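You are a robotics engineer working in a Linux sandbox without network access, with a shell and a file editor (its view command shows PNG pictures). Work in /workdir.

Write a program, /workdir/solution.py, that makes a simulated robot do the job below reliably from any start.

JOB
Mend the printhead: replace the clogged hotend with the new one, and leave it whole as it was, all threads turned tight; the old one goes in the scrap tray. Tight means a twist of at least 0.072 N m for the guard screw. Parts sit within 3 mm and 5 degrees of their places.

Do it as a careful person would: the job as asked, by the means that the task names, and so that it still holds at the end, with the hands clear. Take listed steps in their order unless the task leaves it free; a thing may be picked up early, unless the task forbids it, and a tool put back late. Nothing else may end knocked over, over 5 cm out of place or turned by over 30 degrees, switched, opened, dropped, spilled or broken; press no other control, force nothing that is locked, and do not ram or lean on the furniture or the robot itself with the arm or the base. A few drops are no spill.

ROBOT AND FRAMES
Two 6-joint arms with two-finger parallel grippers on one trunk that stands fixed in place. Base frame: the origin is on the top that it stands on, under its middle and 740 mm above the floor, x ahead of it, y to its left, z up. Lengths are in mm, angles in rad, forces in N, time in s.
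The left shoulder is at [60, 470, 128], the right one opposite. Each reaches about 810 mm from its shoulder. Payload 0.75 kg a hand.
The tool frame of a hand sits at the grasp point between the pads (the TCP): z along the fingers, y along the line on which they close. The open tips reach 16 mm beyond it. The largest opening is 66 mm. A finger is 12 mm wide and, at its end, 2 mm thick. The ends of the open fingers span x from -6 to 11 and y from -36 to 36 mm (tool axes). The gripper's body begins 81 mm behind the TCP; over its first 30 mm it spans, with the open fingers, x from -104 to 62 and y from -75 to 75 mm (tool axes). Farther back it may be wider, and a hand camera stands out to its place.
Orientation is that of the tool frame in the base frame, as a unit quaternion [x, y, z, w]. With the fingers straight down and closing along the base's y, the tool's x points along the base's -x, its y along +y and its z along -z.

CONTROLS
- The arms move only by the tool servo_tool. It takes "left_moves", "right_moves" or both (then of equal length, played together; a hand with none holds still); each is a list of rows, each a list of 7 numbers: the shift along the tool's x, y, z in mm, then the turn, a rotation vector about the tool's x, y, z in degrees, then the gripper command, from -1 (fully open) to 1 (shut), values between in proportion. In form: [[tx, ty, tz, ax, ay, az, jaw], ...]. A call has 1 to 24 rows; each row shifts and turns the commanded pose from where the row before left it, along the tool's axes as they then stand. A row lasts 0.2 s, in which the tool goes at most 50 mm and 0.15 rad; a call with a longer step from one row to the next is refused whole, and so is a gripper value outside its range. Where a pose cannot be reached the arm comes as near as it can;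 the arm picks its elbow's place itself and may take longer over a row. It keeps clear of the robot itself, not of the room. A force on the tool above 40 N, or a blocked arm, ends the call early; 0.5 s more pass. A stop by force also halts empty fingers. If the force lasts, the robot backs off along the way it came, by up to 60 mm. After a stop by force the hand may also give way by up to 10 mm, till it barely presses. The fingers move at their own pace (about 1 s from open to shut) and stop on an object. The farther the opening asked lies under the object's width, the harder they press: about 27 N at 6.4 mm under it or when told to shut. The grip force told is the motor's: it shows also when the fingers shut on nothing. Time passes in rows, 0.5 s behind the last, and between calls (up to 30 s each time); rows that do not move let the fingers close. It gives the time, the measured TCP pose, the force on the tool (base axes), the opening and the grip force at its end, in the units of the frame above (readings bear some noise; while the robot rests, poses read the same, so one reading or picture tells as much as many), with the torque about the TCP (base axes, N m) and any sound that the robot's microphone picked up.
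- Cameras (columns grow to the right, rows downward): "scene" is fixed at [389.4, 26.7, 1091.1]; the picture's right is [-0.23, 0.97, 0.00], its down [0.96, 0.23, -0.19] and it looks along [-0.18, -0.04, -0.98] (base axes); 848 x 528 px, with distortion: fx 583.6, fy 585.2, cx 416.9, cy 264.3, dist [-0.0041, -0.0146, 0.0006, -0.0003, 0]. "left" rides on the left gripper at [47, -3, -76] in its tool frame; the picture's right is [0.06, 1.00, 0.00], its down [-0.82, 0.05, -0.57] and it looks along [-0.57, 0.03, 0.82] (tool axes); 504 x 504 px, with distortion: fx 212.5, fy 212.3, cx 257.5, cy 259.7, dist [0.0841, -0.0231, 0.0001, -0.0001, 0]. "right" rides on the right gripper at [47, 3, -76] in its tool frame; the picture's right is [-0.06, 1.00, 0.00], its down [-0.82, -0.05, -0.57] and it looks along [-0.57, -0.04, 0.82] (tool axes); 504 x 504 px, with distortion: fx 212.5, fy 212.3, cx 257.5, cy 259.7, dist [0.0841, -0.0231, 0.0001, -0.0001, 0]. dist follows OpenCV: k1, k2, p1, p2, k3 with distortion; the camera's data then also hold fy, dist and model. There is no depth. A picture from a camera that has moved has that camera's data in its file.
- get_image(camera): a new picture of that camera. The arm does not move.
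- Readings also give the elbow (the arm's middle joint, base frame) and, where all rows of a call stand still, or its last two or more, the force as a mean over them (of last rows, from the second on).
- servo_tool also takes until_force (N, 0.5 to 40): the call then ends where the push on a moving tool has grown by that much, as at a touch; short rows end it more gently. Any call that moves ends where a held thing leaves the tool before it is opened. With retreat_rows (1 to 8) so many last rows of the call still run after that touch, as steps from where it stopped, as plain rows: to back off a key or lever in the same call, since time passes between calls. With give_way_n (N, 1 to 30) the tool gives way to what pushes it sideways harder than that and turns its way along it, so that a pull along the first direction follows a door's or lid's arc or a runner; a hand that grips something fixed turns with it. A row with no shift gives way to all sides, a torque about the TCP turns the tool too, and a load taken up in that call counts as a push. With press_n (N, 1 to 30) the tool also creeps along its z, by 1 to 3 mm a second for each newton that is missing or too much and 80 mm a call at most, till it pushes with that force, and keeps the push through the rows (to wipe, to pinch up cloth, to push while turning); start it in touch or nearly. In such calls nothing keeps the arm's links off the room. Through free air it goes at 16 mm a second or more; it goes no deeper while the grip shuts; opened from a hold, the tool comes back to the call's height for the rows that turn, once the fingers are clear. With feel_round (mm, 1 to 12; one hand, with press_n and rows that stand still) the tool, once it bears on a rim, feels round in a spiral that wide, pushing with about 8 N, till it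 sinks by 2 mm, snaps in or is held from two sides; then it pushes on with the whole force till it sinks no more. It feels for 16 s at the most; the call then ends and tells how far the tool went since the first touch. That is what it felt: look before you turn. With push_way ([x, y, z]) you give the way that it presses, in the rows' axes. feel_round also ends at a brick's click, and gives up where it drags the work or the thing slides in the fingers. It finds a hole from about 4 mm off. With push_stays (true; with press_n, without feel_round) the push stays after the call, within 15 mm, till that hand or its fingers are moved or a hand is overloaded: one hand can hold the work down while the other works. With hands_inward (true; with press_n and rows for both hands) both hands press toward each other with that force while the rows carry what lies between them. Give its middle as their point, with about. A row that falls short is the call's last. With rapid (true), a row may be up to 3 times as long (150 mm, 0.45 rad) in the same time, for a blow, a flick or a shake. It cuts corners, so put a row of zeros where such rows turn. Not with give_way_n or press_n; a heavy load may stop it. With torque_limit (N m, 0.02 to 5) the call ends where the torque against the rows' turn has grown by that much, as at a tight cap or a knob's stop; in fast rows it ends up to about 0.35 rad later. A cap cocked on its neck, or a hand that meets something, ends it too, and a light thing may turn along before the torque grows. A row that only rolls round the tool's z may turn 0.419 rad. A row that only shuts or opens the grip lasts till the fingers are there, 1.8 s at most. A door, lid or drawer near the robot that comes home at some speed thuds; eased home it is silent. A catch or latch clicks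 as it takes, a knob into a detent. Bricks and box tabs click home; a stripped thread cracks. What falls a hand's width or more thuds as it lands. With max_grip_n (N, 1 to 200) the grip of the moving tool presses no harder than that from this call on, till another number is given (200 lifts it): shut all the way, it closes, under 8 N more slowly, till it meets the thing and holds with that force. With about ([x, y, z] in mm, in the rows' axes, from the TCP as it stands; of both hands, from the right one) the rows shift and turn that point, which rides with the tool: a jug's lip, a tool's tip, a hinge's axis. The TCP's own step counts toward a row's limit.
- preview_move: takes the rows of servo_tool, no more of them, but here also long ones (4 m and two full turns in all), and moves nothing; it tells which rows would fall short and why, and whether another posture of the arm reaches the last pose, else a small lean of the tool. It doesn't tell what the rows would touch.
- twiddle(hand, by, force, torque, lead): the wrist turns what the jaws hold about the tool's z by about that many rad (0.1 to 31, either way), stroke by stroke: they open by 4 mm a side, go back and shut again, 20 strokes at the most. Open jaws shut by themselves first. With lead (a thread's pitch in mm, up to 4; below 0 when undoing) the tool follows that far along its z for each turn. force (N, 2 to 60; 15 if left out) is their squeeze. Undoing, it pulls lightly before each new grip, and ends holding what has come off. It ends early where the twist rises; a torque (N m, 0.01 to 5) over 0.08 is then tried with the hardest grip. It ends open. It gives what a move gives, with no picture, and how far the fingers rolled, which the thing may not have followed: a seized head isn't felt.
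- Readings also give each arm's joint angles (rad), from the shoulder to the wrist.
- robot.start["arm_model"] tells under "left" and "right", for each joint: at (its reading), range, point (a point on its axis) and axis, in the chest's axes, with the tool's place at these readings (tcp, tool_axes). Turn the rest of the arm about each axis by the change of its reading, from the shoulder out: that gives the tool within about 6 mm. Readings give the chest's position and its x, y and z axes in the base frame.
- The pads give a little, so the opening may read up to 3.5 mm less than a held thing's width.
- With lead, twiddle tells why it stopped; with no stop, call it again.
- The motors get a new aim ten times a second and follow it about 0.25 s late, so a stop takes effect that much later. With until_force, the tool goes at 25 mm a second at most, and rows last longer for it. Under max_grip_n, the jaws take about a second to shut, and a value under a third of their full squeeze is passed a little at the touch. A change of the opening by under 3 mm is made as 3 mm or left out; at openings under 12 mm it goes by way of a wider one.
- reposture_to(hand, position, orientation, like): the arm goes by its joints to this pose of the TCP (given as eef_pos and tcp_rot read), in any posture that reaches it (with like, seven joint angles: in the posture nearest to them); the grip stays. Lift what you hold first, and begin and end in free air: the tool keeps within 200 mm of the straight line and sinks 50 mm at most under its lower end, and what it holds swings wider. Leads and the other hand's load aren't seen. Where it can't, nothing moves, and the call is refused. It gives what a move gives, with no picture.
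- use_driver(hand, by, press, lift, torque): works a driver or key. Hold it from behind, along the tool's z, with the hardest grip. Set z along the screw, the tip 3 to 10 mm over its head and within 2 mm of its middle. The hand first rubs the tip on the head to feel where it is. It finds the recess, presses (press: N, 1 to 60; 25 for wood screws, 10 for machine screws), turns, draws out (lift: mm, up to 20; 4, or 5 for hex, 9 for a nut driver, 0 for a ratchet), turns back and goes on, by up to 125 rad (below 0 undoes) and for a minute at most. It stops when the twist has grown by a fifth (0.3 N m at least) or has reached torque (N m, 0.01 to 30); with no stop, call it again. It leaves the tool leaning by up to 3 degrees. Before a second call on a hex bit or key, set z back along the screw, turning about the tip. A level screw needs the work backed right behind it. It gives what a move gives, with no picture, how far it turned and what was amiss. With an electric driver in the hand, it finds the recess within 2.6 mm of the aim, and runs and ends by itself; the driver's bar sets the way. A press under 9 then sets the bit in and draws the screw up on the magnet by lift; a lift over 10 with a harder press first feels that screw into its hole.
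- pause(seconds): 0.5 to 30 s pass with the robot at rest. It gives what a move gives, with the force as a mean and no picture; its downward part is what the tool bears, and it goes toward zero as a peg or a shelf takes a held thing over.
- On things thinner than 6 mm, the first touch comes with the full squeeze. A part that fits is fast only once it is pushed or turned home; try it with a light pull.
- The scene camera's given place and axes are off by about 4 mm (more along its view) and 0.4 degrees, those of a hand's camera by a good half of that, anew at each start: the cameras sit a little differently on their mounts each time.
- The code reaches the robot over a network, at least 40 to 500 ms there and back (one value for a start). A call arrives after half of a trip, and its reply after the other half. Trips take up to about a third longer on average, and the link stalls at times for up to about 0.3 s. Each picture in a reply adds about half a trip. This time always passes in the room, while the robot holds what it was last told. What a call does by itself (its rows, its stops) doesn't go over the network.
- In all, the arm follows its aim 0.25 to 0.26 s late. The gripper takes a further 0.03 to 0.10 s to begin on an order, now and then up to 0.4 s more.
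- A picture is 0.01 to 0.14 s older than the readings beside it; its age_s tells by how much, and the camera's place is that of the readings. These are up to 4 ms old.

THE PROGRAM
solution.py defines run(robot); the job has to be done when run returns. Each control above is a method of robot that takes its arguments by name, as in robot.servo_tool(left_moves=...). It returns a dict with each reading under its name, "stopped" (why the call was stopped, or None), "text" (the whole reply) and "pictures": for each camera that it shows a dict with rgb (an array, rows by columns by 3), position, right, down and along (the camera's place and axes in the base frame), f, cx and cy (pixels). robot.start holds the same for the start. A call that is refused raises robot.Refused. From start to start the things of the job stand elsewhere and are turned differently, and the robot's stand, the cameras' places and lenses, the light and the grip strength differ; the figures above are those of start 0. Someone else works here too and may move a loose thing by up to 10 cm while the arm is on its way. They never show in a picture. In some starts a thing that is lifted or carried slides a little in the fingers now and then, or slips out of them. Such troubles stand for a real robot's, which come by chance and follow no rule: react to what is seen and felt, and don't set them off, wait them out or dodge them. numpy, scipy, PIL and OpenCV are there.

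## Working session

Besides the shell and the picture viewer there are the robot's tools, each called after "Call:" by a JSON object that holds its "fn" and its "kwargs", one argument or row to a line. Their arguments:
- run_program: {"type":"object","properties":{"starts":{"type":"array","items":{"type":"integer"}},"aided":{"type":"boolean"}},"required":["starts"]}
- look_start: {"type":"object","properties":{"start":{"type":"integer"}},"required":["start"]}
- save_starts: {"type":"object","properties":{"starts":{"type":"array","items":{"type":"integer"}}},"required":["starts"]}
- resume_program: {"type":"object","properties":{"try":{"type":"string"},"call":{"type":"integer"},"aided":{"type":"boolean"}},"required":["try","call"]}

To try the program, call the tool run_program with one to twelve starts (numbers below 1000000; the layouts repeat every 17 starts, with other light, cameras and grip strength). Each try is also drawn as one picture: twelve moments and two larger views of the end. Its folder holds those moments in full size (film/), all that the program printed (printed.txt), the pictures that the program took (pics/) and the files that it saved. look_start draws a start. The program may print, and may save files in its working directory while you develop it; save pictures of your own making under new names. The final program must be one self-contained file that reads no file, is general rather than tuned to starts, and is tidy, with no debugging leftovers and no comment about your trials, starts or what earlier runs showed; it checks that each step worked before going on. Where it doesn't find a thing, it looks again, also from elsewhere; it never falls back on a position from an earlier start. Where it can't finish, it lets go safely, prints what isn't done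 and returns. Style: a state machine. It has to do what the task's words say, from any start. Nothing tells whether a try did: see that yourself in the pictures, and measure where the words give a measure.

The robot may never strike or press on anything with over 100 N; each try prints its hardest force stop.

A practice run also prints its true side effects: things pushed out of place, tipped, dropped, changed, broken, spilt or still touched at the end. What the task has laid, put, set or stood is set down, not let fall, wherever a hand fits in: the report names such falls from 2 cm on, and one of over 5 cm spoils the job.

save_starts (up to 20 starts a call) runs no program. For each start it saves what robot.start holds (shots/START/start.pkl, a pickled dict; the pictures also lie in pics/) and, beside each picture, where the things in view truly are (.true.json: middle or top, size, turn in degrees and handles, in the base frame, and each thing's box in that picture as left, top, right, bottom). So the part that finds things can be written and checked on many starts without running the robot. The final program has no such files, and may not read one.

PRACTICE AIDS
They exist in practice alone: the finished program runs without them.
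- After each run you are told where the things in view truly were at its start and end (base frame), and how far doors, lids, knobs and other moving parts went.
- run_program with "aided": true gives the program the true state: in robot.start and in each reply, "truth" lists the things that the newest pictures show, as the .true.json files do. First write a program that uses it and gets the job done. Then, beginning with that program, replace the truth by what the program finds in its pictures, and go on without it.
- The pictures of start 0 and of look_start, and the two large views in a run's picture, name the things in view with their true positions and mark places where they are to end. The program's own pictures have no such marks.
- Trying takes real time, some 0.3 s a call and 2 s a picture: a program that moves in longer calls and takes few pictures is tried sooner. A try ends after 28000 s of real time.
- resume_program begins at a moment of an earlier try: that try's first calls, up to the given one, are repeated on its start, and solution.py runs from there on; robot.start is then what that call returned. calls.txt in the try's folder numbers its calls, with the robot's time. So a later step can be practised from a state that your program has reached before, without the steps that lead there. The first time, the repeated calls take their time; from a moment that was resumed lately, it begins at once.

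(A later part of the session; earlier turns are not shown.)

```bash
cd /workdir && cat src/60_job.py
```

```text
# --------------------------------------------------------------------------- the job

STEPS = ("survey", "calibrate", "unscrew", "guard_off", "duct_off", "clamp_off", "old_out", "scrap", "fetch_new", "new_in",
         "clamp_on", "duct_on", "guard_on", "tighten", "finish")
PAD = shift(-3.8, 0, 0)
NECK = (POST_X, 0, 35)
BLOCK_TOP, DRIVER_REST, DRIVER_WIDTH, DRIVER_WEIGHT = 70.0, 6.0, 41.3, 4.5
SEATED = (0.4, 0.4, 0.4, 0.005, 0.005, 0.008)
ASKEW = (4, 4, 4, 0.1, 0.1, 0.1)
JOLTED = (0.8, 0.8, 0.15, 0.002, 0.002, 0.015)
FAINT = 0.25
SHY = (-2.5, 0)
RETRY_OFFSETS = ((0, 0), (0, 0), (0.6, 0), (-0.6, 0), (0, 0.7), (0, -0.7), (1.2, 0), (-1.2, 0))


class Part(Thing):
    """A part of the printhead, and how it is handled.

    foot is its lowest height when seated, pinch where the fingertips take it, width what the jaws then read,
    meets how far above its seat it first touches what guides it, guided from where on it finds its seat by itself,
    and catch where it may catch on the posts.
    """

    def __init__(self, name, shape, foot, pinch, yaw, width, opening, meets, guided, catch=0, leans=(0,)):
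        super().__init__(name, shape, -foot)
        self.width, self.opening, self.meets, self.guided, self.catch = width, opening, meets, guided, catch
        self.lift = 66 - foot + 4 * (shape is GUARD)
        self.grasps = [about(pinch, spin(Y, lean * DEG)) @ downward(pinch, (yaw + turn) * DEG) @ shift(0, 0, -TIP) @ PAD
                       for lean in leans for turn in (0, 180)]


class Screw(Thing):
    def __init__(self, name, side):
        super().__init__(name, SCREW)
        self.seat, self.state, self.height = shift(POST_X, side * POST_Y), "unknown", 0.0

    def stands(self, height, state):
        """Notes how far the screw stands above its tight place in the guard."""
        self.place, self.height, self.state = self.seat @ shift(0, 0, height), height, state
        self.loosen((0.4, 0.4, 0.6, 0.005, 0.005, 0.008))


class Job:
    """The state machine. Each state does one step, checks it, and names the next state."""

    def __init__(self, robot):
        self.robot = robot
        self.arms = [Arm(robot, "left"), Arm(robot, "right")]
        self.near, self.far = self.arms
        self.near.other, self.far.other = self.far, self.near
        self.nest, self.carriage = Thing("printhead", NEST), Thing("carriage", CARRIAGE)
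        self.guard = Part("fan guard", GUARD, 50, (-26, 0, 51), 90, 51, 66, 7, 1.5)
        self.duct = Part("fan duct", DUCT, 10, (-29, 0, 44.4), 90, 44.9, 54, 14, 11, catch=1)
        self.clamp = Part("neck clamp", CLAMP, 29.3, (-7, 0, 35), 90, 12.7, 30, 22, 19, catch=5)
        self.old = Part("clogged hotend", OLD_HOTEND, 12, (-31, 0, 19), 180, 20.8, 38, 7, 4, leans=(-8, 15, -25, 38, -38))
        self.new = Part("new hotend", NEW_HOTEND, 12, (-31, 0, 19), 180, 20.8, 38, 7, 4, leans=(-8, 15, -25, 38, -38))
        self.fan = Thing("small fan", FAN)
        self.screws = [Screw("left guard screw", 1), Screw("right guard screw", -1)]
        self.driver, self.block = Thing("electric driver", DRIVER, DRIVER_REST), Thing("tool block", BLOCK)
        self.tray, self.leaflet = Thing("scrap tray", TRAY), Thing("leaflet", LEAFLET)
        self.driver.width = DRIVER_WIDTH
        self.new.grip_play[3] = 0.1
        self.bench = Bench(robot, self.arms, self.nest, [
            self.nest, self.carriage, self.old, self.new, self.clamp, self.duct, self.fan, self.guard, *self.screws,
            self.driver, self.block, self.tray, self.leaflet])
        self.room = None
        self.bar = self.bar_as_found = self.driver_yaw = None

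    def run(self, state="survey"):
        failures = dict.fromkeys(STEPS, 0)
        while state != "done":
            following = self.attempt(getattr(self, state))
            failures[state] += following is None or following != "done" and STEPS.index(following) <= STEPS.index(state)
            if failures[state] > 5:
                return self.give_up(state)
            state = following or state
        print("Done: the new hotend is in, the guard screws are tight, and the clogged hotend lies in the scrap tray.")

    # ---- states

    def survey(self):
        """Lifts both hands, and finds the printhead and what stands in the way."""
        for arm in self.arms:
            arm.hold()
            self.rise(arm)
        self.bench.find(self.nest, shape=PRINTHEAD)
        self.carriage.put(self.nest.pose, self.nest, JOLTED)
        for part in (self.old, self.clamp, self.duct, self.guard):
            part.put(self.nest.pose, self.carriage, SEATED)
        self.fan.put(self.nest.pose, self.duct, SEATED)
        for screw in self.screws:
            screw.put(self.nest.pose @ screw.seat, self.guard, SEATED)
        self.near, self.far = sorted(self.arms, key=lambda arm: norm(arm.shoulder - self.nest.middle))
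        pictures = [self.bench.scene_picture()] + [arm.picture() for arm in self.arms]
        for thing in (self.leaflet, self.block, self.driver, self.tray, self.new):
            self.bench.spot(thing, pictures)
        return "calibrate"

    def calibrate(self):
        """Learns on the printhead what each arm's readings are off by, and then places all things anew."""
        guard = self.guard.middle
        self.near.stand_doubt = np.array([15, 15, 3, 0.003, 0.003, 0.02])
        self.learn_arm(self.near, [[self.near.facing(guard, turn + twist, tilt, distance + more) for more in (0, 40, 90) for twist in (0, -turn / 3)]
                                   for turn, tilt, distance in ((0, 0, 230), (85, 0, 160), (-85, 0, 160), (0, 25, 180))])
        change = self.near.anchor()
        self.bench.scene_change = change @ self.bench.scene_change
        for thing in self.bench.things:
            thing.place = change @ thing.place if thing.on is None else thing.place
        self.near.stand_doubt = self.far.stand_doubt
        self.bench.travel(self.near, self.bench.perch(self.near))
        guard = self.guard.middle
        self.learn_arm(self.far, [[self.far.facing(guard, turn, tilt, distance) for distance in (210, 250, 300, 360) for turn in turns]
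                                  for tilt, turns in ((15, (0, 20, -20)), (38, (0, 15, -15)), (25, (35, -35, 20, -20)))])
        self.look_round()
        return "unscrew"

    def unscrew(self):
        self.work_screws("loose")
        return "guard_off"

    def guard_off(self):
        if self.guard.on is self.carriage:
            self.map_room()
            self.take(self.near, self.guard)
            if not self.draw_off(self.guard):
                for screw in self.screws:
                    screw.state = "unknown"
                return "unscrew"
        self.park(self.guard, self.near)
        return "duct_off"

    def duct_off(self):
        self.remove(self.duct)
        self.park(self.duct, self.near)
        return "clamp_off"

    def clamp_off(self):
        self.remove(self.clamp)
        self.park(self.clamp, self.near)
        return "old_out"

    def old_out(self):
        if self.old.on is self.carriage:
            self.map_room()
        self.remove(self.old, self.old.grasps[:2])
        if self.old.on is self.near:
            self.hand_over(self.old, self.near, self.far, self.old.grasps)
        return "scrap"

    def scrap(self):
        """Sets the clogged hotend down in the tray, and sees that it lies there."""
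        bench, far, old = self.bench, self.far, self.old
        if old.on in (self.carriage, self.near):
            return "old_out"
        if old.on is None and not self.in_tray(old):
            if self.grasp_for(far, old, old.pose, old.grasps) is None:
                self.map_room()
                self.pick_up(self.near, old)
                return "old_out"
            bench.travel(self.near, bench.perch(self.near))
            self.pick_up(far, old)
        if old.on is far:
            self.lay(far, old, self.place_in_tray())
            self.tray.loosen(SPOTTED)
            old.loosen(SPOTTED)
        if self.tray.vague or old.vague:
            bench.visit(self.tray)
            bench.visit(old, least=FAINT)
        if not self.in_tray(old):
            raise Trouble("the clogged hotend does not lie in the tray")
        bench.travel(far, bench.perch(far))
        return "fetch_new"

    def fetch_new(self):
        """Sees to it that the new hotend lies where the near hand can take it the right way round."""
        new, wanted = self.new, self.new.grasps[:1]
        if new.on is None:
            self.bench.visit(new)
            if self.grasp_for(self.near, new, new.pose, wanted, least=9) is None:
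                able = ((arm, new.grasps[:count]) for count, least in ((2, 9), (6, 9), (2, 2), (10, 2)) for arm in (self.near, self.far)
                        if self.grasp_for(arm, new, new.pose, new.grasps[:count], least) is not None)
                self.map_room()
                arm, grasps = next(able, (self.far, new.grasps))
                self.pick_up(arm, new, grasps)
        if new.on in self.arms:
            holder = new.on
            self.hand_over(new, holder, self.near, wanted)
            self.bench.travel(holder, self.bench.perch(holder))
        return "new_in"

    def new_in(self):
        if self.new.on is None and self.grasp_for(self.near, self.new, self.new.pose, self.new.grasps[:1]) is None:
            return "fetch_new"
        self.install(self.new, self.new.grasps[:1])
        return "clamp_on"

    def clamp_on(self):
        self.install(self.clamp)
        return "duct_on"

    def duct_on(self):
        self.install(self.duct)
        return "guard_on"

    def guard_on(self):
        self.install(self.guard)
        self.inspect_guard()
        return "tighten"

    def tighten(self):
        self.work_screws("tight")
        return "finish"

    def finish(self):
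        """Takes the hands clear, and has a last look at the printhead and the tray."""
        self.check_seated(self.guard)
        self.look_round()
        self.scrap()
        for arm in self.arms:
            self.bench.travel(arm, self.bench.perch(arm), FULL_OPENING)
        return "done"

    # ---- getting one's bearings

    def rise(self, arm):
        """Lifts the hand out of whatever it is among, leaning the arm back where it is far out, and takes it to its perch."""
        path = [arm.joints(arm.read)]
        while arm.forward(path[-1])[2, 3] < 330:
            _, wrist, tool = arm.links(path[-1])
            far_out = norm((wrist - arm.shoulder)[:2]) > 260
            path.append(path[-1] - (0, 0.04, 0, 0, 0, 0) if far_out else arm.joints(shift(0, 0, 20) @ tool))
        arm.follow(path, FULL_OPENING)
        self.bench.travel(arm, self.bench.perch(arm), FULL_OPENING)

    def learn_arm(self, arm, views):
        """Looks at the printhead from one pose out of each list of views."""
        chosen = [poses[0] for poses in (self.bench.choose(arm, ([view] for view in options), good=45, least=20) for options in views) if poses]
        if not any(self.bench.travel(arm, view) and arm.calibrate_camera() for view in chosen):
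            raise Trouble(f"the {arm.side} camera does not show its fingers")
        for view in chosen:
            self.bench.travel(arm, view)
            doubt = ((14, 0.07), (6, 0.04), (3, 0.015))[min(len(arm.sightings), 2)]
            self.bench.observe(arm, hand=doubt)
        if len(arm.sightings) < 2:
            raise Trouble(f"the {arm.side} camera does not show the printhead")

    def look_round(self, fallen=()):
        """Takes the hands to their perches, and looks again for all that stands loose on the table.

        A part that has fallen over the printhead, and does not show beside it, is looked for on the carriage.
        """
        bench = self.bench
        perched = [arm for arm in (self.far, self.near)
                   if bench.travel(arm, bench.perch(arm), None if bench.load(arm) else FULL_OPENING, must=False)]
        pictures = [arm.picture() for arm in perched if not bench.load(arm)] + [bench.scene_picture()]
        if self.leaflet.place is None:
            bench.spot(self.leaflet, pictures)
        loose = [thing for thing in (self.block, self.driver, self.tray, self.guard, self.duct, self.clamp, self.new, self.old)
                 if thing.on is None]
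        missing = [thing for thing in loose if not bench.spot(thing, pictures, None if thing.place is None else 150)]
        for thing in loose:
            if thing in fallen and (np.abs(apply(inverse(self.nest.pose), thing.middle)[:2]) < (72, 55)).all():
                frame = level(thing.pose, 0) if thing is self.new and thing not in missing else self.carriage.pose
                thing.put(frame, self.carriage, SEATED if thing is self.old else ASKEW)
            elif thing in missing and thing.vague:
                bench.find(thing)

    def map_room(self):
        """Notes where the table is bare."""
        for arm in self.arms:
            self.bench.travel(arm, self.bench.perch(arm), FULL_OPENING)
        self.room = Room([arm.picture() for arm in self.arms] + [self.bench.scene_picture()])

    # ---- taking and laying parts

    def grasp_for(self, arm, part, frame, grasps, least=4):
        """The best of the grasps for a part that lies at frame, or None."""
        ignore = [part, arm.other] + [self.nest] * int(part.on is self.carriage)
        options = ([frame @ grasp, shift(0, 0, 45) @ frame @ grasp] for grasp in grasps)
        poses = self.bench.choose(arm, options, 16, least, ignore=ignore, opening=part.opening, table=False, laden=False)
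        return poses and inverse(frame) @ poses[0]

    def take(self, arm, part, grasps=None):
        """Shuts the fingers on a part, where it sits or lies."""
        bench, seated = self.bench, part.on is self.carriage
        opening = part.opening + 18 * (seated and part in (self.old, self.new))
        grasps = sorted(grasps or part.grasps, key=lambda grasp: (round(1 + grasp[2, 2], 3), abs(arm.joints(part.pose @ grasp)[5]) > 2.2))
        for _ in range(4):
            grasp = self.grasp_for(arm, part, part.pose, grasps)
            if grasp is None:
                raise Trouble(f"the {arm.side} hand cannot get at the {part.name}")
            bench.travel(arm, shift(0, 0, 45) @ part.pose @ grasp, opening)
            if not seated:
                part.doubt = part.doubt + np.diag(ON_TABLE) ** 2
            if seated and self.carriage_lifted(arm):
                self.seat_carriage()
            elif seated or bench.sight(arm, part):
                break
        else:
            raise Trouble(f"the {part.name} does not stay in one place")
        on_ground = 4 * (part is self.guard and not seated)
        for _ in range(3):
            arm.move(shift(0, 0, 17) @ part.pose @ grasp, 14)
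            if not seated:
                part.loosen((1.5, 1.5, 1, 0.006, 0.006, 0.03))
            if bench.observe(arm, part)[part] < 0.45 and not seated:
                raise Trouble(f"the {part.name} is gone from under the hand")
< truncated lines 310-641 >
...    """The driver's pose with its tip so high over a screw's head."""
        point = screw.middle + Z * height
        return flat(*point[:2], self.far.heading(point) - np.pi / 2 + turn, point[2])

    def read_bar(self, picture):
        """Sees toward which side the bar's red end points, and whether it sticks out."""
        frame = inverse(picture.camera) @ self.driver.pose
        bars = list(itertools.product((1, -1), (False, True)))
        nudged = [frame @ shift(x, 0, z) for x in (0, -1, 1) for z in (0, -1, 1)]
        self.bar = max(bars, key=lambda bar: contrast(picture, bar_shape(*bar), nudged, 1.6).max())

    def take_driver(self):
        bench, far, driver = self.bench, self.far, self.driver
        if driver.on is far:
            return
        holds = [leaning((0, 0, 146), np.pi / 2, tilt * DEG) for tilt in (36, 40, 44, 48)]
        hold = next((hold for hold in holds if all(far.reaches(self.over(screw, 35) @ hold) for screw in self.screws)), holds[-1])
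        for _ in range(4):
            ways = sorted((driver.pose, driver.pose @ spin(Z, np.pi)), key=lambda way: -way[:2, 1] @ (driver.middle - far.shoulder)[:2])
            poses = bench.choose(far, ([way @ hold @ shift(0, 0, -back) for back in (0, 75)] for way in ways), 8, 0, ignore=[driver], opening=FULL_OPENING)
            if not poses:
                raise Trouble("the far hand cannot get at the driver")
            driver.put(poses[0] @ inverse(hold), doubt=(5, 5, 2, 0.03, 0.03, 0.08))
            bench.travel(far, poses[1], FULL_OPENING)
            if bench.sight(far, driver):
                break
        far.move(driver.pose @ hold @ shift(0, 0, -38), 14)
        driver.loosen((2, 2, 1.5, 0.02, 0.02, 0.04))
        self.block.put(flat(*apply(driver.pose, (0, 0, 60))[:2], yaw_of(self.block.pose)))
        picture = far.picture()
        if bench.observe(far, driver, self.block, picture=picture)[driver] < 0.5:
            raise Trouble("the driver is gone from before the hand")
        self.read_bar(picture)
        self.bar_as_found = self.bar[1] if self.bar_as_found is None else self.bar_as_found
        yaw = yaw_of(inverse(self.block.pose) @ driver.pose)
        self.driver_yaw = yaw if self.driver_yaw is None else yaw + wrap(2 * (self.driver_yaw - yaw)) / 2
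        far.move(driver.pose @ hold, 10, touch=True)
        far.settle(driver.pose @ hold, 0.8, 3)
        if abs(far.grip(0) - driver.width) > 3:
            far.grip(FULL_OPENING)
            raise Trouble("the fingers did not shut on the driver as they should")
        driver.put(driver.pose, far)
        far.weight, start = DRIVER_WEIGHT, far.pose
        for height, step in ((10, 3), (35, 8), (62, 8), (BLOCK_TOP + 24, 13)):
            far.move(shift(0, 0, height) @ start, step)
        self.check_hold(far, driver)

    def stow_driver(self):
        bench, far, driver, block = self.bench, self.far, self.driver, self.block

        def aim(height, x=0, y=0):
            return block.pose @ spin(Z, self.driver_yaw) @ shift(x, y, height) @ inverse(driver.place)

        for _ in range(3):
            poses = bench.choose(far, ([aim(BLOCK_TOP + 26, x, y)] for y in (-62, -45) for x in (22, -22)), 14, 0)
            bench.travel(far, poses[0] if poses else aim(BLOCK_TOP + 26))
            self.check_hold(far, driver)
            block.loosen(ON_TABLE)
            if bench.sight(far, block):
                break
        far.move(aim(BLOCK_TOP + 16), 14)
        tip = driver.place[:3, 3]
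        for x, y in ((0, 0), (0, 3.5), (0, -3.5), (3.5, 0), (-3.5, 0), (0, 7), (0, -7)):
            far.move(aim(BLOCK_TOP + 9, x, y), 5)
            far.settle(aim(BLOCK_TOP + 5, x, y), 0.9, 4, tip)
            far.move(aim(BLOCK_TOP - 6, x, y), 3, touch=True)
            if driver.pose[2, 3] < block.pose[2, 3] + BLOCK_TOP - 3:
                break
        else:
            raise Trouble("the driver does not find its hole")
        for height in (BLOCK_TOP - 16, 14, DRIVER_REST - 1):
            far.move(aim(height, x, y), 7 if height > 10 else 3, touch=True)
            if driver.pose[2, 3] > block.pose[2, 3] + height + 6:
                raise Trouble("the driver does not go into its hole")
        far.weight = 0.0
        far.ease()
        far.grip(FULL_OPENING)
        driver.put(level(driver.pose, DRIVER_REST), doubt=(3, 3, 2, 0.03, 0.03, 0.05))
        far.move(far.pose @ shift(0, 0, -75), 14)
        bench.sight(far, driver)

    def set_bar(self, driving):
        """Pinches the bar's end in with the near hand, while the far hand holds the driver out to it."""
        bench, near, far, driver = self.bench, self.near, self.far, self.driver
        if self.bar[1] == driving:
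            return
        side = -self.bar[0] if driving else self.bar[0]
        pinch = leaning((3 * side, -5, 109), -np.pi / 2, 70 * DEG) @ spin(Z, -side * 14 * DEG) @ shift(0, 0, -TIP) @ PAD
        yaw = far.heading(near.shoulder) - np.pi / 2
        stations = [flat(x, y, yaw, z) @ spin(X, 15 * DEG) @ shift(0, 0, -102)
                    for z in (260, 300) for x in (170, 140, 210, 250) for y in (0, 40, -40)]
        near_gap = bench.clearance(near, [far], FULL_OPENING)
        fitting = [station for station in stations
                   if all(near.reaches(tool) and near_gap(near.joints(tool)) > MARGIN for tool in (station @ pinch, station @ pinch @ shift(0, 0, -70)))]
        bench.travel(near, bench.perch(near), FULL_OPENING)
        poses = bench.choose(far, ([station @ inverse(driver.place)] for station in fitting))
        if not poses:
            raise Trouble("no room to switch the driver")
        bench.travel(far, poses[0])
        self.check_hold(far, driver)
        bench.travel(near, driver.pose @ pinch @ shift(0, 0, -70), meet=True)
        for back, doubt in ((32, (5, 5, 5, 0.03, 0.03, 0.03)), (0, (2, 2, 2, 0.02, 0.02, 0.02))):
            driver.loosen(doubt)
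            if bench.observe(near, driver)[driver] < 0.45:
                raise Trouble("the near camera does not show the driver")
            near.move(driver.pose @ pinch @ shift(0, 0, -back), 10)
        near.move(driver.pose @ pinch)
        for force in (8, 18, 32):
            if near.grip(0, max_grip_n=force) < 47.5 or "click" in near.heard:
                break
        near.grip(FULL_OPENING, max_grip_n=200)
        near.move(near.pose @ shift(0, 0, -70), 14)
        driver.loosen(IN_HAND)
        picture = near.picture()
        bench.observe(near, driver, picture=picture)
        self.read_bar(picture)
        bench.travel(near, bench.perch(near), meet=True)
        self.check_hold(far, driver)
        if self.bar[1] != driving:
            raise Trouble("the driver's bar did not switch")

    def turn_screw(self, screw, wanted):
        """Sets the bit into a screw under the eyes of both hands, and pushes, which makes the driver run."""
        bench, near, far, driver = self.bench, self.near, self.far, self.driver
        hovers = ([self.over(screw, 24, turn * DEG) @ inverse(driver.place)] for turn in (0, 10, -10, 20, -20))
        poses = bench.choose(far, hovers, ignore=[self.nest, near])
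        if not poses:
            raise Trouble(f"the driver does not reach the {screw.name}")
        turn = yaw_of(poses[0] @ driver.place) - yaw_of(self.over(screw, 0))

        def aim(height):
            return self.over(screw, height, turn) @ inverse(driver.place)

        def watch(view):
            bench.travel(near, view, FULL_OPENING, meet=True)
            if bench.observe(near, driver, screw)[driver] < 0.45:
                raise Trouble("the near camera does not show the bit")

        bench.travel(far, poses[0])
        self.check_hold(far, driver)
        far.move(aim(12), 6)
        pairs = ([near.facing(screw.middle, side + swing, tilt, distance, 33) for side in (40, -40)]
                 for swing in (0, 20, -20, 40, -40) for distance in (235, 265) for tilt in (22, 12))
        views = bench.choose(near, pairs, 18, 8)
        if not views:
            raise Trouble(f"no clear view of the {screw.name}")
        for _ in range(5):
            views.sort(key=lambda view: norm(view[:3, 3] - near.pose[:3, 3]))
            driver.loosen((2, 2, 2, 0.01, 0.01, 0.01))
            watch(views[0])
            watch(views[1])
            done = self.set_bit(screw, aim) and self.run_driver(wanted)
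            self.draw_bit()
            if done:
                screw.stands(0 if wanted == "tight" else THREAD, wanted)
            else:
                screw.loosen((0.5, 0.5, 2, 0.003, 0.003, 0.003))
            far.move(aim(24 if done else 14), 6)
            self.check_hold(far, driver)
            if done:
                return
        raise Trouble(f"the {screw.name} does not turn {wanted}")

    @property
    def bit_height(self):
        """How far the bit's tip is above where it stands in a tight screw."""
        return apply(inverse(self.carriage.pose), self.driver.pose[:3, 3])[2] - HEAD_TOP + RECESS

    def set_bit(self, screw, aim):
        """Lowers the bit lightly onto a screw. Tells whether it came to stand in the recess."""
        far, driver = self.far, self.driver
        for within in (1.2, 0.8):
            far.settle(aim(4), within, 3, driver.place[:3, 3])
            self.bench.observe(self.near, driver)
        far.nudge(-3 * Z, -6 * Z, -9 * Z)
        miss = driver.pose[:3, 3] - screw.middle
        return norm(miss[:2]) < 3.6 and -RECESS - 3 < miss[2] < 1.5

    def run_driver(self, wanted):
        """Pushes on the driver, which makes it run, till its clutch clicks or the screw has risen out of its thread."""
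        start, heights = self.driver.pose[:2, 3], []
        for _ in self.far.press([4, 8] + [13] * 16):
            heights.append(self.bit_height)
            if norm(self.driver.pose[:2, 3] - start) > 4:
                break
            if wanted == "tight" and "click" in self.far.heard:
                return heights[-1] < THREAD / 2
            if wanted == "loose" and len(heights) > 7 and heights[-1] - heights[-4] < 0.4:
                return heights[-1] > THREAD / 2 or heights[-1] - min(heights) > 0.8 * THREAD
        return False

    def draw_bit(self):
        """Lifts the bit out of the recess, turning it to and fro so that it does not take the carriage along."""
        far, start, tip = self.far, self.far.pose, self.driver.pose[:3, 3]
        for swing in (2.5, 4, 6):
            steps = [(0, swing), (0, swing), (1, 0.5), (2, swing), (3, 0.5), (4, swing), (4.5, swing / 2), (4.5, swing / 2)]
            far.follow([far.joints(far.reading_for(shift(0, 0, up) @ about(tip, spin(Z, turn * DEG)) @ start))
                        for up, turn in steps], touch=True)
            if not self.carriage_lifted(self.near, self.driver):
                return
        raise Trouble("the bit sticks in the screw")

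    def inspect_guard(self):
        """Looks from two sides whether the guard lies flat, and how far each screw's head stands above its tight place."""
        bench, near, guard = self.bench, self.near, self.guard
        between = apply(guard.pose, (POST_X - 10, 0, HEAD_TOP))
        views = bench.choose(near, ([near.facing(between, swing + side, tilt, distance) for side in (40, -40)]
                                    for distance in (140, 165) for tilt in (28, 18) for swing in (0, 25, -25)))
        if not views:
            raise Trouble("no clear view of the screws")
        guard.put(self.carriage.pose, self.carriage, (1, 1, 1.5, 0.05, 0.05, 0.02))
        for screw in self.screws:
            screw.put(self.carriage.pose @ screw.seat @ shift(0, 0, THREAD / 2), self.carriage, (0.3, 0.3, 2.5, 0.002, 0.002, 0.002))
        shares = []
        for view in views:
            bench.travel(near, view, FULL_OPENING)
            shares.append(bench.observe(near, guard, *self.screws))
        gap, heights = self.guard_gap(), [screw.place[2, 3] for screw in self.screws]
        guard.put(self.carriage.pose, self.carriage, SEATED)
        for screw, height in zip(self.screws, heights):
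            screw.on = guard
            contradicts = height > 2.6 if screw.state == "tight" else height < 1.6
            screw.stands(height, "unknown" if contradicts else screw.state)
        for thing in (guard, *self.screws):
            if max(share[thing] for share in shares) < 0.45:
                raise Trouble(f"the {thing.name} is not to be seen in its place")
        if gap > 2.3:
            raise Trouble("the fan guard does not lie flat")

    # ---- when a step fails

    def recover(self):
        """Notes what the hands have lost, takes them clear, and looks at everything anew."""
        fallen = []
        for arm in self.arms:
            arm.ease()
            for thing in [thing for thing in self.bench.things if thing.on is arm]:
                if arm.opening < thing.width - 4:
                    thing.put(level(thing.pose, thing.rest), doubt=SPOTTED)
                    fallen.append(thing)
                    arm.weight = 0.0
                elif isinstance(thing, Part) and self.on_guides(thing):
                    self.let_go(arm, thing, self.carriage.pose, self.carriage)
        for arm in (self.near, self.far):
            self.back_off(arm)
        self.look_round(fallen)

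    def on_guides(self, part):
        place = apply(inverse(self.carriage.pose) @ part.pose, NECK) - NECK
        return norm(place[:2]) < 2.5 and place[2] < part.guided

    def back_off(self, arm):
        """Draws a hand out from among things: an empty one backward, a laden one upward."""
        laden = bool(self.bench.load(arm))
        gap = self.bench.clearance(arm)
        if not laden:
            arm.grip(np.clip(arm.opening + 14, 30, FULL_OPENING), max_grip_n=200)
        for _ in range(4):
            target = shift(0, 0, 25) @ arm.pose if laden else arm.pose @ shift(0, 0, -25)
            if gap(arm.joints(arm.pose)) > 12 or not arm.reaches(target):
                break
            arm.move(target, 7, touch=True)

    def give_up(self, state):
        """Puts down what the hands hold, takes them clear, and tells what is left to do."""
        for arm in self.arms:
            for thing in [thing for thing in self.bench.things if thing.on is arm]:
                for _ in range(3):
                    if thing.on is arm:
                        self.attempt(self.stow_driver if thing is self.driver else lambda: self.park(thing, arm))
            self.attempt(lambda: self.bench.travel(arm, self.bench.perch(arm)))
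        print("Not done:", ", ".join(STEPS[STEPS.index(state):]))

    def attempt(self, step):
        """Gives what a step gives; if it fails, says why and recovers as far as that goes."""
        for action in (step, self.recover, self.recover):
            try:
                return action()
            except (Trouble, self.robot.Refused) as trouble:
                print("Trouble:", trouble)


def run(robot):
    Job(robot).run()
```

```bash
cd /workdir && sed -n 308,645p src/60_job.py
```

```text
            if bench.observe(arm, part)[part] < 0.45 and not seated:
                raise Trouble(f"the {part.name} is gone from under the hand")
            if not seated:
                part.place[2, 3] = max(part.place[2, 3], part.rest - 1.5)
            arm.settle(shift(0, 0, on_ground) @ part.pose @ grasp, 1.2 if on_ground else 0.7, 5, (0, 0, TIP))
            if on_ground:
                arm.nudge(-2 * Z, -4 * Z)
            if abs(arm.grip(0) - part.width) < 2.5:
                return part.put(part.pose, arm, part.grip_play * IN_HAND)
            arm.grip(opening)
        if not seated:
            part.loosen(SPOTTED)
        raise Trouble(f"the fingers did not shut on the {part.name} as they should")

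    def pick_up(self, arm, part, grasps=None):
        self.take(arm, part, grasps)
        arm.move(shift(0, 0, 35) @ arm.pose, 12)
        self.check_hold(arm, part)

    def check_hold(self, arm, thing):
        """Makes sure that a thing is still in the fingers, and sees how it lies there now."""
        if arm.opening < thing.width - 4:
            raise Trouble(f"the {thing.name} has slipped from the fingers")
        if thing is self.old:
            return
        picture, before, fits = arm.picture(), thing.place, []
        for doubt in (IN_HAND, (5, 5, 5, 0.15, 0.15, 0.15)):
            thing.put(arm.pose @ before, arm, thing.grip_play * doubt)
            share = self.bench.observe(arm, thing, picture=picture)[thing]
            fits.append((share - 0.08 * len(fits), thing.place, thing.doubt))
            if share > 0.7:
                break
        _, thing.place, thing.doubt = max(fits, key=lambda fit: fit[0])

    def raised(self, part):
        """How far a part is above its seat, in line with the posts."""
        return apply(inverse(self.carriage.pose) @ part.pose, NECK)[2] - NECK[2]

    def carriage_lifted(self, arm, *subjects):
        """Tells, by a look, whether the carriage has come up out of its nest."""
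        carriage = self.carriage
        carriage.place = level(carriage.place, 0)
        carriage.loosen((0.8, 0.8, 1.5, 0.025, 0.025, 0.015))
        self.bench.observe(arm, *subjects)
        if carriage.place[2, 3] > 1.5 or tilt_of(carriage.place) > 0.025:
            return True
        carriage.place = level(carriage.place, 0)
        carriage.loosen(JOLTED)
        return False

    def seat_carriage(self):
        """Takes the carriage by its motor, and draws it off the nest's rim so that it sinks back."""
        arm, carriage = self.near, self.carriage
        grasps = [downward((56, 0, 31), yaw) @ shift(0, 0, -TIP) @ PAD for yaw in (0, np.pi)]
        poses = self.bench.choose(arm, ([shift(0, 0, up) @ carriage.pose @ grasp for up in (0, 45)] for grasp in grasps),
                                  ignore=[self.nest], opening=FULL_OPENING, table=False)
        if not poses:
            raise Trouble("the near hand cannot get at the motor")
        grasp = inverse(carriage.pose) @ poses[0]
        self.bench.travel(arm, poses[1], FULL_OPENING)
        if not self.carriage_lifted(arm):
            return
        arm.move(shift(0, 0, 17) @ carriage.pose @ grasp, 14)
        arm.settle(carriage.pose @ grasp, 1.0, 3)
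        arm.grip(0)
        held = inverse(carriage.pose) @ arm.pose
        rounds = [shift(radius * np.cos(angle), radius * np.sin(angle), height) for radius, angle, height
                  in zip(np.linspace(4, 0, 17), np.arange(17) * np.pi / 4, np.linspace(7, 0, 17))]
        arm.follow([arm.joints(arm.reading_for(self.nest.pose @ step @ held)) for step in rounds], touch=True)
        arm.ease()
        arm.grip(FULL_OPENING)
        arm.move(shift(0, 0, 45) @ arm.pose, 12)
        carriage.place = np.eye(4)

    def draw_off(self, part):
        """Lifts a part that the fingers hold off the carriage, swaying it where it catches. If it won't come, lets go."""
        arm, start = self.near, self.near.pose
        posts, axes = apply(self.carriage.pose, (POST_X, 0, 42)), self.carriage.pose[:3, :3]
        height = part.catch + 4.5

        def lag():
            return start[2, 3] + height - arm.pose[2, 3]

        def sway():
            heights = np.minimum(height + np.linspace(-lag(), lag(), 14), height)
            tilts = [3 * DEG * axes @ (np.sin(angle), np.cos(angle), 0) for angle in np.arange(14) * np.pi / 4]
            arm.follow([arm.joints(arm.reading_for(shift(0, 0, up) @ about(posts, pose(turn=tilt)) @ start))
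                        for up, tilt in [*zip(heights, tilts), *[(height, 0 * Z)] * 2]], touch=True)

        while height < part.meets + 9:
            if not part.catch or height > part.catch + 5:
                arm.move(shift(0, 0, height) @ start, 2.5, touch=True)
            for _ in range(3):
                if part.catch and lag() > 2.3:
                    sway()
            if (lag() > 2.3 or height > part.meets + 4) and self.carriage_lifted(arm, part):
                arm.move(shift(0, 0, 1) @ start, 3, touch=True)
                self.let_go(arm, part, self.carriage.pose, self.carriage)
                return False
            height += 2.5 if lag() > 2.3 else 4.5
        arm.move(shift(0, 0, part.lift) @ start, 8)
        self.check_hold(arm, part)
        return True

    def remove(self, part, grasps=None):
        """Takes a part off the carriage, with a fresh grip as often as it binds."""
        for _ in range(6):
            if part.on is not self.carriage:
                return
            self.take(self.near, part, grasps)
            self.draw_off(part)
        if part.on is self.carriage:
            raise Trouble(f"the {part.name} does not come off")

    def let_go(self, arm, part, frame, on=None):
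        arm.ease()
        arm.grip(part.opening)
        part.put(frame, on, SEATED if on is self.carriage else ON_TABLE)
        arm.move(shift(0, 0, 45) @ arm.pose, 12)

    def lay(self, arm, part, frame):
        """Sets a part down at a level pose, feeling for the ground."""
        def aim(height):
            return shift(0, 0, height) @ frame @ inverse(part.place)

        self.bench.travel(arm, aim(45))
        self.check_hold(arm, part)
        arm.move(aim(7), 13)
        for height in (-1, -3.5, -6):
            before = arm.pose[2, 3]
            arm.move(aim(height), 2.5, touch=True)
            if arm.pose[2, 3] - aim(height)[2, 3] > 1.8 or before - arm.pose[2, 3] < 0.7:
                break
        if arm.pose[2, 3] - aim(0)[2, 3] > 8:
            raise Trouble(f"something is in the way under the {part.name}")
        self.let_go(arm, part, level(part.pose, frame[2, 3]))

    def free_spot(self, arm, part, towards, yaws, suits=lambda frame: True):
        """A place on the bare table, as near to a point as may be, for the part that a hand holds."""
        fingers = np.array([(0, side * (part.opening / 2 + 8), TIP) for side in (1, -1)])
        footprint = np.vstack([part.shape.points, apply(inverse(part.place), fingers)])
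        waiting = [thing.middle[:2] for thing in (self.new, self.old) if thing.on is None]
        cells = grid(np.arange(-150, 450, 15), np.arange(-420, 421, 15))
        cells = cells[self.room(cells) > 14]

        def options():
            for cell in cells[np.argsort(np.linalg.norm(cells - towards, axis=1))][:500]:
                for yaw in yaws:
                    frame = flat(*cell, yaw, part.rest) @ shift(-part.grasps[0][0, 3])
                    points = apply(frame, footprint)
                    if self.room(points).min() > 13 and all(np.linalg.norm(points[:, :2] - other, axis=1).min() > 75 for other in waiting):
                        poses = [shift(0, 0, up) @ frame @ inverse(part.place) for up in (0, 50)]
                        if all(map(arm.reaches, poses)) and suits(frame):
                            yield poses

        poses = self.bench.choose(arm, options(), 26, 8, opening=part.opening, table=False)
        if not poses:
            raise Trouble(f"no room on the table for the {part.name}")
        return poses[0] @ part.place

    def park(self, part, arm):
        """Lays the part that a hand holds on the table, on that hand's side of the printhead."""
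        if part.on is arm:
            side = unit(arm.shoulder[:2] - self.nest.middle[:2])
            yaws = yaw_of(self.nest.pose) + np.array([0, 45, -45, 90, -90]) * DEG
            self.lay(arm, part, self.free_spot(arm, part, apply(self.nest.pose, GUARD.mark)[:2] + 130 * side, yaws))
            self.bench.sight(arm, part)

    def hand_over(self, part, giver, taker, grasps):
        """Lays a hotend down where the taker can get at it by one of the grasps."""
        def suits(frame):
            return self.grasp_for(taker, part, frame, grasps, least=14) is not None

        yaws = yaw_of(part.pose) + np.array([0, 45, -45, 90, -90, 135, -135, 180]) * DEG
        self.lay(giver, part, self.free_spot(giver, part, (self.nest.middle[0], 0), yaws, suits))
        self.bench.sight(giver, part)

    def in_tray(self, hotend):
        ends = apply(inverse(self.tray.pose) @ hotend.pose, [(-62, 0, 23), (-2, 0, 23)])
        return (np.abs(ends[:, :2]) < (62, 52)).all()

    def place_in_tray(self):
        """Brings the clogged hotend over the tray, wherever that now stands, and gives the pose for it there."""
        bench, far, old = self.bench, self.far, self.old
        for _ in range(4):
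            frames = (self.tray.pose @ flat(x, y, yaw * DEG, 4 + old.rest) @ shift(32)
                      for x, y in ((0, 0), (12, 0), (-12, 0), (0, 8), (0, -8)) for yaw in range(0, 360, 30))
            options = sorted(([shift(0, 0, up) @ frame @ inverse(old.place) for up in (0, 70)] for frame in frames),
                             key=lambda poses: abs(far.joints(poses[0])[5]) // 0.9)
            poses = bench.choose(far, options, opening=old.opening, ignore=[self.tray], table=False)
            if not poses:
                raise Trouble("no way into the scrap tray")
            bench.travel(far, poses[1])
            self.tray.doubt = self.tray.doubt + np.diag(ON_TABLE) ** 2
            if bench.sight(far, self.tray):
                return poses[0] @ old.place
        raise Trouble("the scrap tray does not stay in one place")

    # ---- putting parts in

    def install(self, part, grasps=None):
        """Takes a part from the table, or off again if it sits askew, and lowers it onto its seat."""
        arm = self.near
        self.remove(part, grasps)
        if part.on is not arm:
            self.pick_up(arm, part, grasps)
        self.bench.travel(arm, self.above_seat(part, part.lift + 6))
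        self.check_hold(arm, part)
        arm.move(self.above_seat(part, part.meets + 7), 10)
        if part is self.guard:
            self.land_screws()
            self.land_guard()
        else:
            self.land(part)
        self.let_go(arm, part, self.carriage.pose, self.carriage)
        self.check_seated(part)

    def above_seat(self, part, height, offset=SHY):
        """The hand's pose that has a part so high over its seat."""
        return self.carriage.pose @ shift(*offset, height) @ inverse(part.place)

    def come_down(self, part, target, within, tries):
        self.near.settle(target, within, tries, apply(part.place, NECK), self.carriage.pose[:3, :3] @ (*SHY, 10))

    def land(self, part):
        for offset in np.subtract(RETRY_OFFSETS, (0.9 * (part is self.new), 0)):
            self.check_hold(self.near, part)
            self.come_down(part, self.above_seat(part, part.meets + 2, offset), 0.5, 4)
            if self.lower(part) < part.guided:
                return
            self.near.move(self.above_seat(part, part.meets + 4, offset), 4)
        raise Trouble(f"the {part.name} does not find its seat")

    def screw_misses(self):
        """How far, by a look, each screw that hangs in the held guard is off its post, along and across the printhead."""
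        guard = self.guard
        guard.loosen((0.4, 0.4, 0.4, 0.008, 0.008, 0.008))
        for screw in self.screws:
            screw.put(guard.pose @ screw.seat, guard, (0.9, 0.9, 0.1, 0.002, 0.002, 0.002))
        shares = self.bench.observe(self.near, guard, *self.screws)
        return np.array([apply(inverse(self.carriage.pose), screw.middle)[:2] - screw.seat[:2, 3] if shares[screw] > 0.45 else (9, 9)
                         for screw in self.screws])

    def land_screws(self):
        """The screws hang loosely in the guard, so it is they that are aimed at the posts, and lowered into their mouths."""
        arm, guard = self.near, self.guard
        for _ in range(5):
            self.check_hold(arm, guard)
            self.come_down(guard, self.above_seat(guard, guard.meets + 5, (0, 0)), 1.2, 3)
            misses = self.screw_misses()
            for attempt in range(8):
                if np.abs(misses).max() > 6:
                    raise Trouble("a screw does not hang in the guard")
                turn = spin(Z, (misses[0, 0] - misses[1, 0]) / (2 * POST_Y))
                change = shift(*-misses.mean(0), guard.meets + 1.7 - self.raised(guard)) @ about(NECK, turn)
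                self.come_down(guard, self.carriage.pose @ change @ inverse(self.carriage.pose) @ arm.pose, 0.45, 3)
                misses = self.screw_misses()
                if np.linalg.norm(misses, axis=1).max() < 0.6 + 0.05 * attempt:
                    break
            arm.nudge(*np.linspace(0, (THREAD + 0.8 - self.raised(guard)) * Z, 3)[1:])
            if np.linalg.norm(self.screw_misses(), axis=1).max() < 0.9:
                return
            arm.move(shift(0, 0, 7) @ arm.pose, 2.5)
        raise Trouble("the screws do not find their posts")

    def land_guard(self):
        """Lowers the guard in ever smaller circles, so that its skirt slips over the fan."""
        arm, guard = self.near, self.guard
        for radius in (0.8, 1.4, 2.0, 2.0):
            angles, top = np.arange(17) * np.pi / 4, self.raised(guard)
            rounds = [self.above_seat(guard, height, wide * np.array([np.cos(angle), np.sin(angle)])) for angle, height, wide
                      in zip(angles, np.linspace(top, -6, 17).clip(-1.5), np.linspace(3 * radius, 0, 17).clip(0, radius))]
            arm.follow([arm.joints(arm.reading_for(tool)) for tool in rounds], touch=True)
            self.check_hold(arm, guard)
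            if self.guard_gap() < 2:
                return

    def guard_gap(self):
        """How far the guard's highest corner is above its seat."""
        return apply(inverse(self.carriage.pose) @ self.guard.pose, grid((-50, -8), (-21, 21), [0]))[:, 2].max()

    def lower(self, part):
        """Lowers a part from just above its guides for as long as it sinks. Gives how high it is left.

        The hotend comes down a little short of its place, and slides on till its groove drops over the saddle.
        """
        arm, height = self.near, part.meets
        arm.nudge(-2.5 * Z, -5.5 * Z)
        for _ in range(4):
            if part is self.new and self.raised(part) > 5:
                arm.nudge(0.7 * self.carriage.pose[:3, 0])
        for _ in range(3):
            if part is not self.new:
                arm.feel(3, 5)
            self.check_hold(arm, part)
            height, before = self.raised(part), height
            if height < 1 or before - height < 1.5:
                break
            if part is self.new:
                arm.nudge(*np.linspace(0, -(height + 1) * Z, 3)[1:])
        return height

    def check_seated(self, part):
        for _ in range(3):
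            part.put(self.carriage.pose, self.carriage, (1, 1, 2.5, 0.03, 0.03, 0.02))
            if not self.carriage_lifted(self.near, part):
                break
            view = self.near.pose
            self.seat_carriage()
            self.bench.travel(self.near, view)
        share = self.bench.observe(self.near, part)[part]
        if share < 0.55 or self.raised(part) > 1.8 + 1.4 * (part is self.clamp) or tilt_of(part.place) > 3 * DEG:
            raise Trouble(f"the {part.name} does not sit right")
        part.put(self.carriage.pose, self.carriage, SEATED)

    # ---- the electric driver

    def work_screws(self, wanted):
        if any(screw.state != wanted for screw in self.screws):
            self.take_driver()
            self.set_bar(wanted == "tight")
            for screw in sorted(self.screws, key=lambda screw: norm(screw.middle - self.far.shoulder)):
                if screw.state != wanted:
                    self.turn_screw(screw, wanted)
        if self.driver.on is self.far:
            self.set_bar(self.bar_as_found)
            self.stow_driver()
        self.inspect_guard()
        for screw in self.screws:
            if screw.state != wanted:
                raise Trouble(f"the {screw.name} is not {wanted} yet")

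    def over(self, screw, height, turn=0.0):
        """The driver's pose with its tip so high over a screw's head."""
        point = screw.middle + Z * height
        return flat(*point[:2], self.far.heading(point) - np.pi / 2 + turn, point[2])

    def read_bar(self, picture):
```

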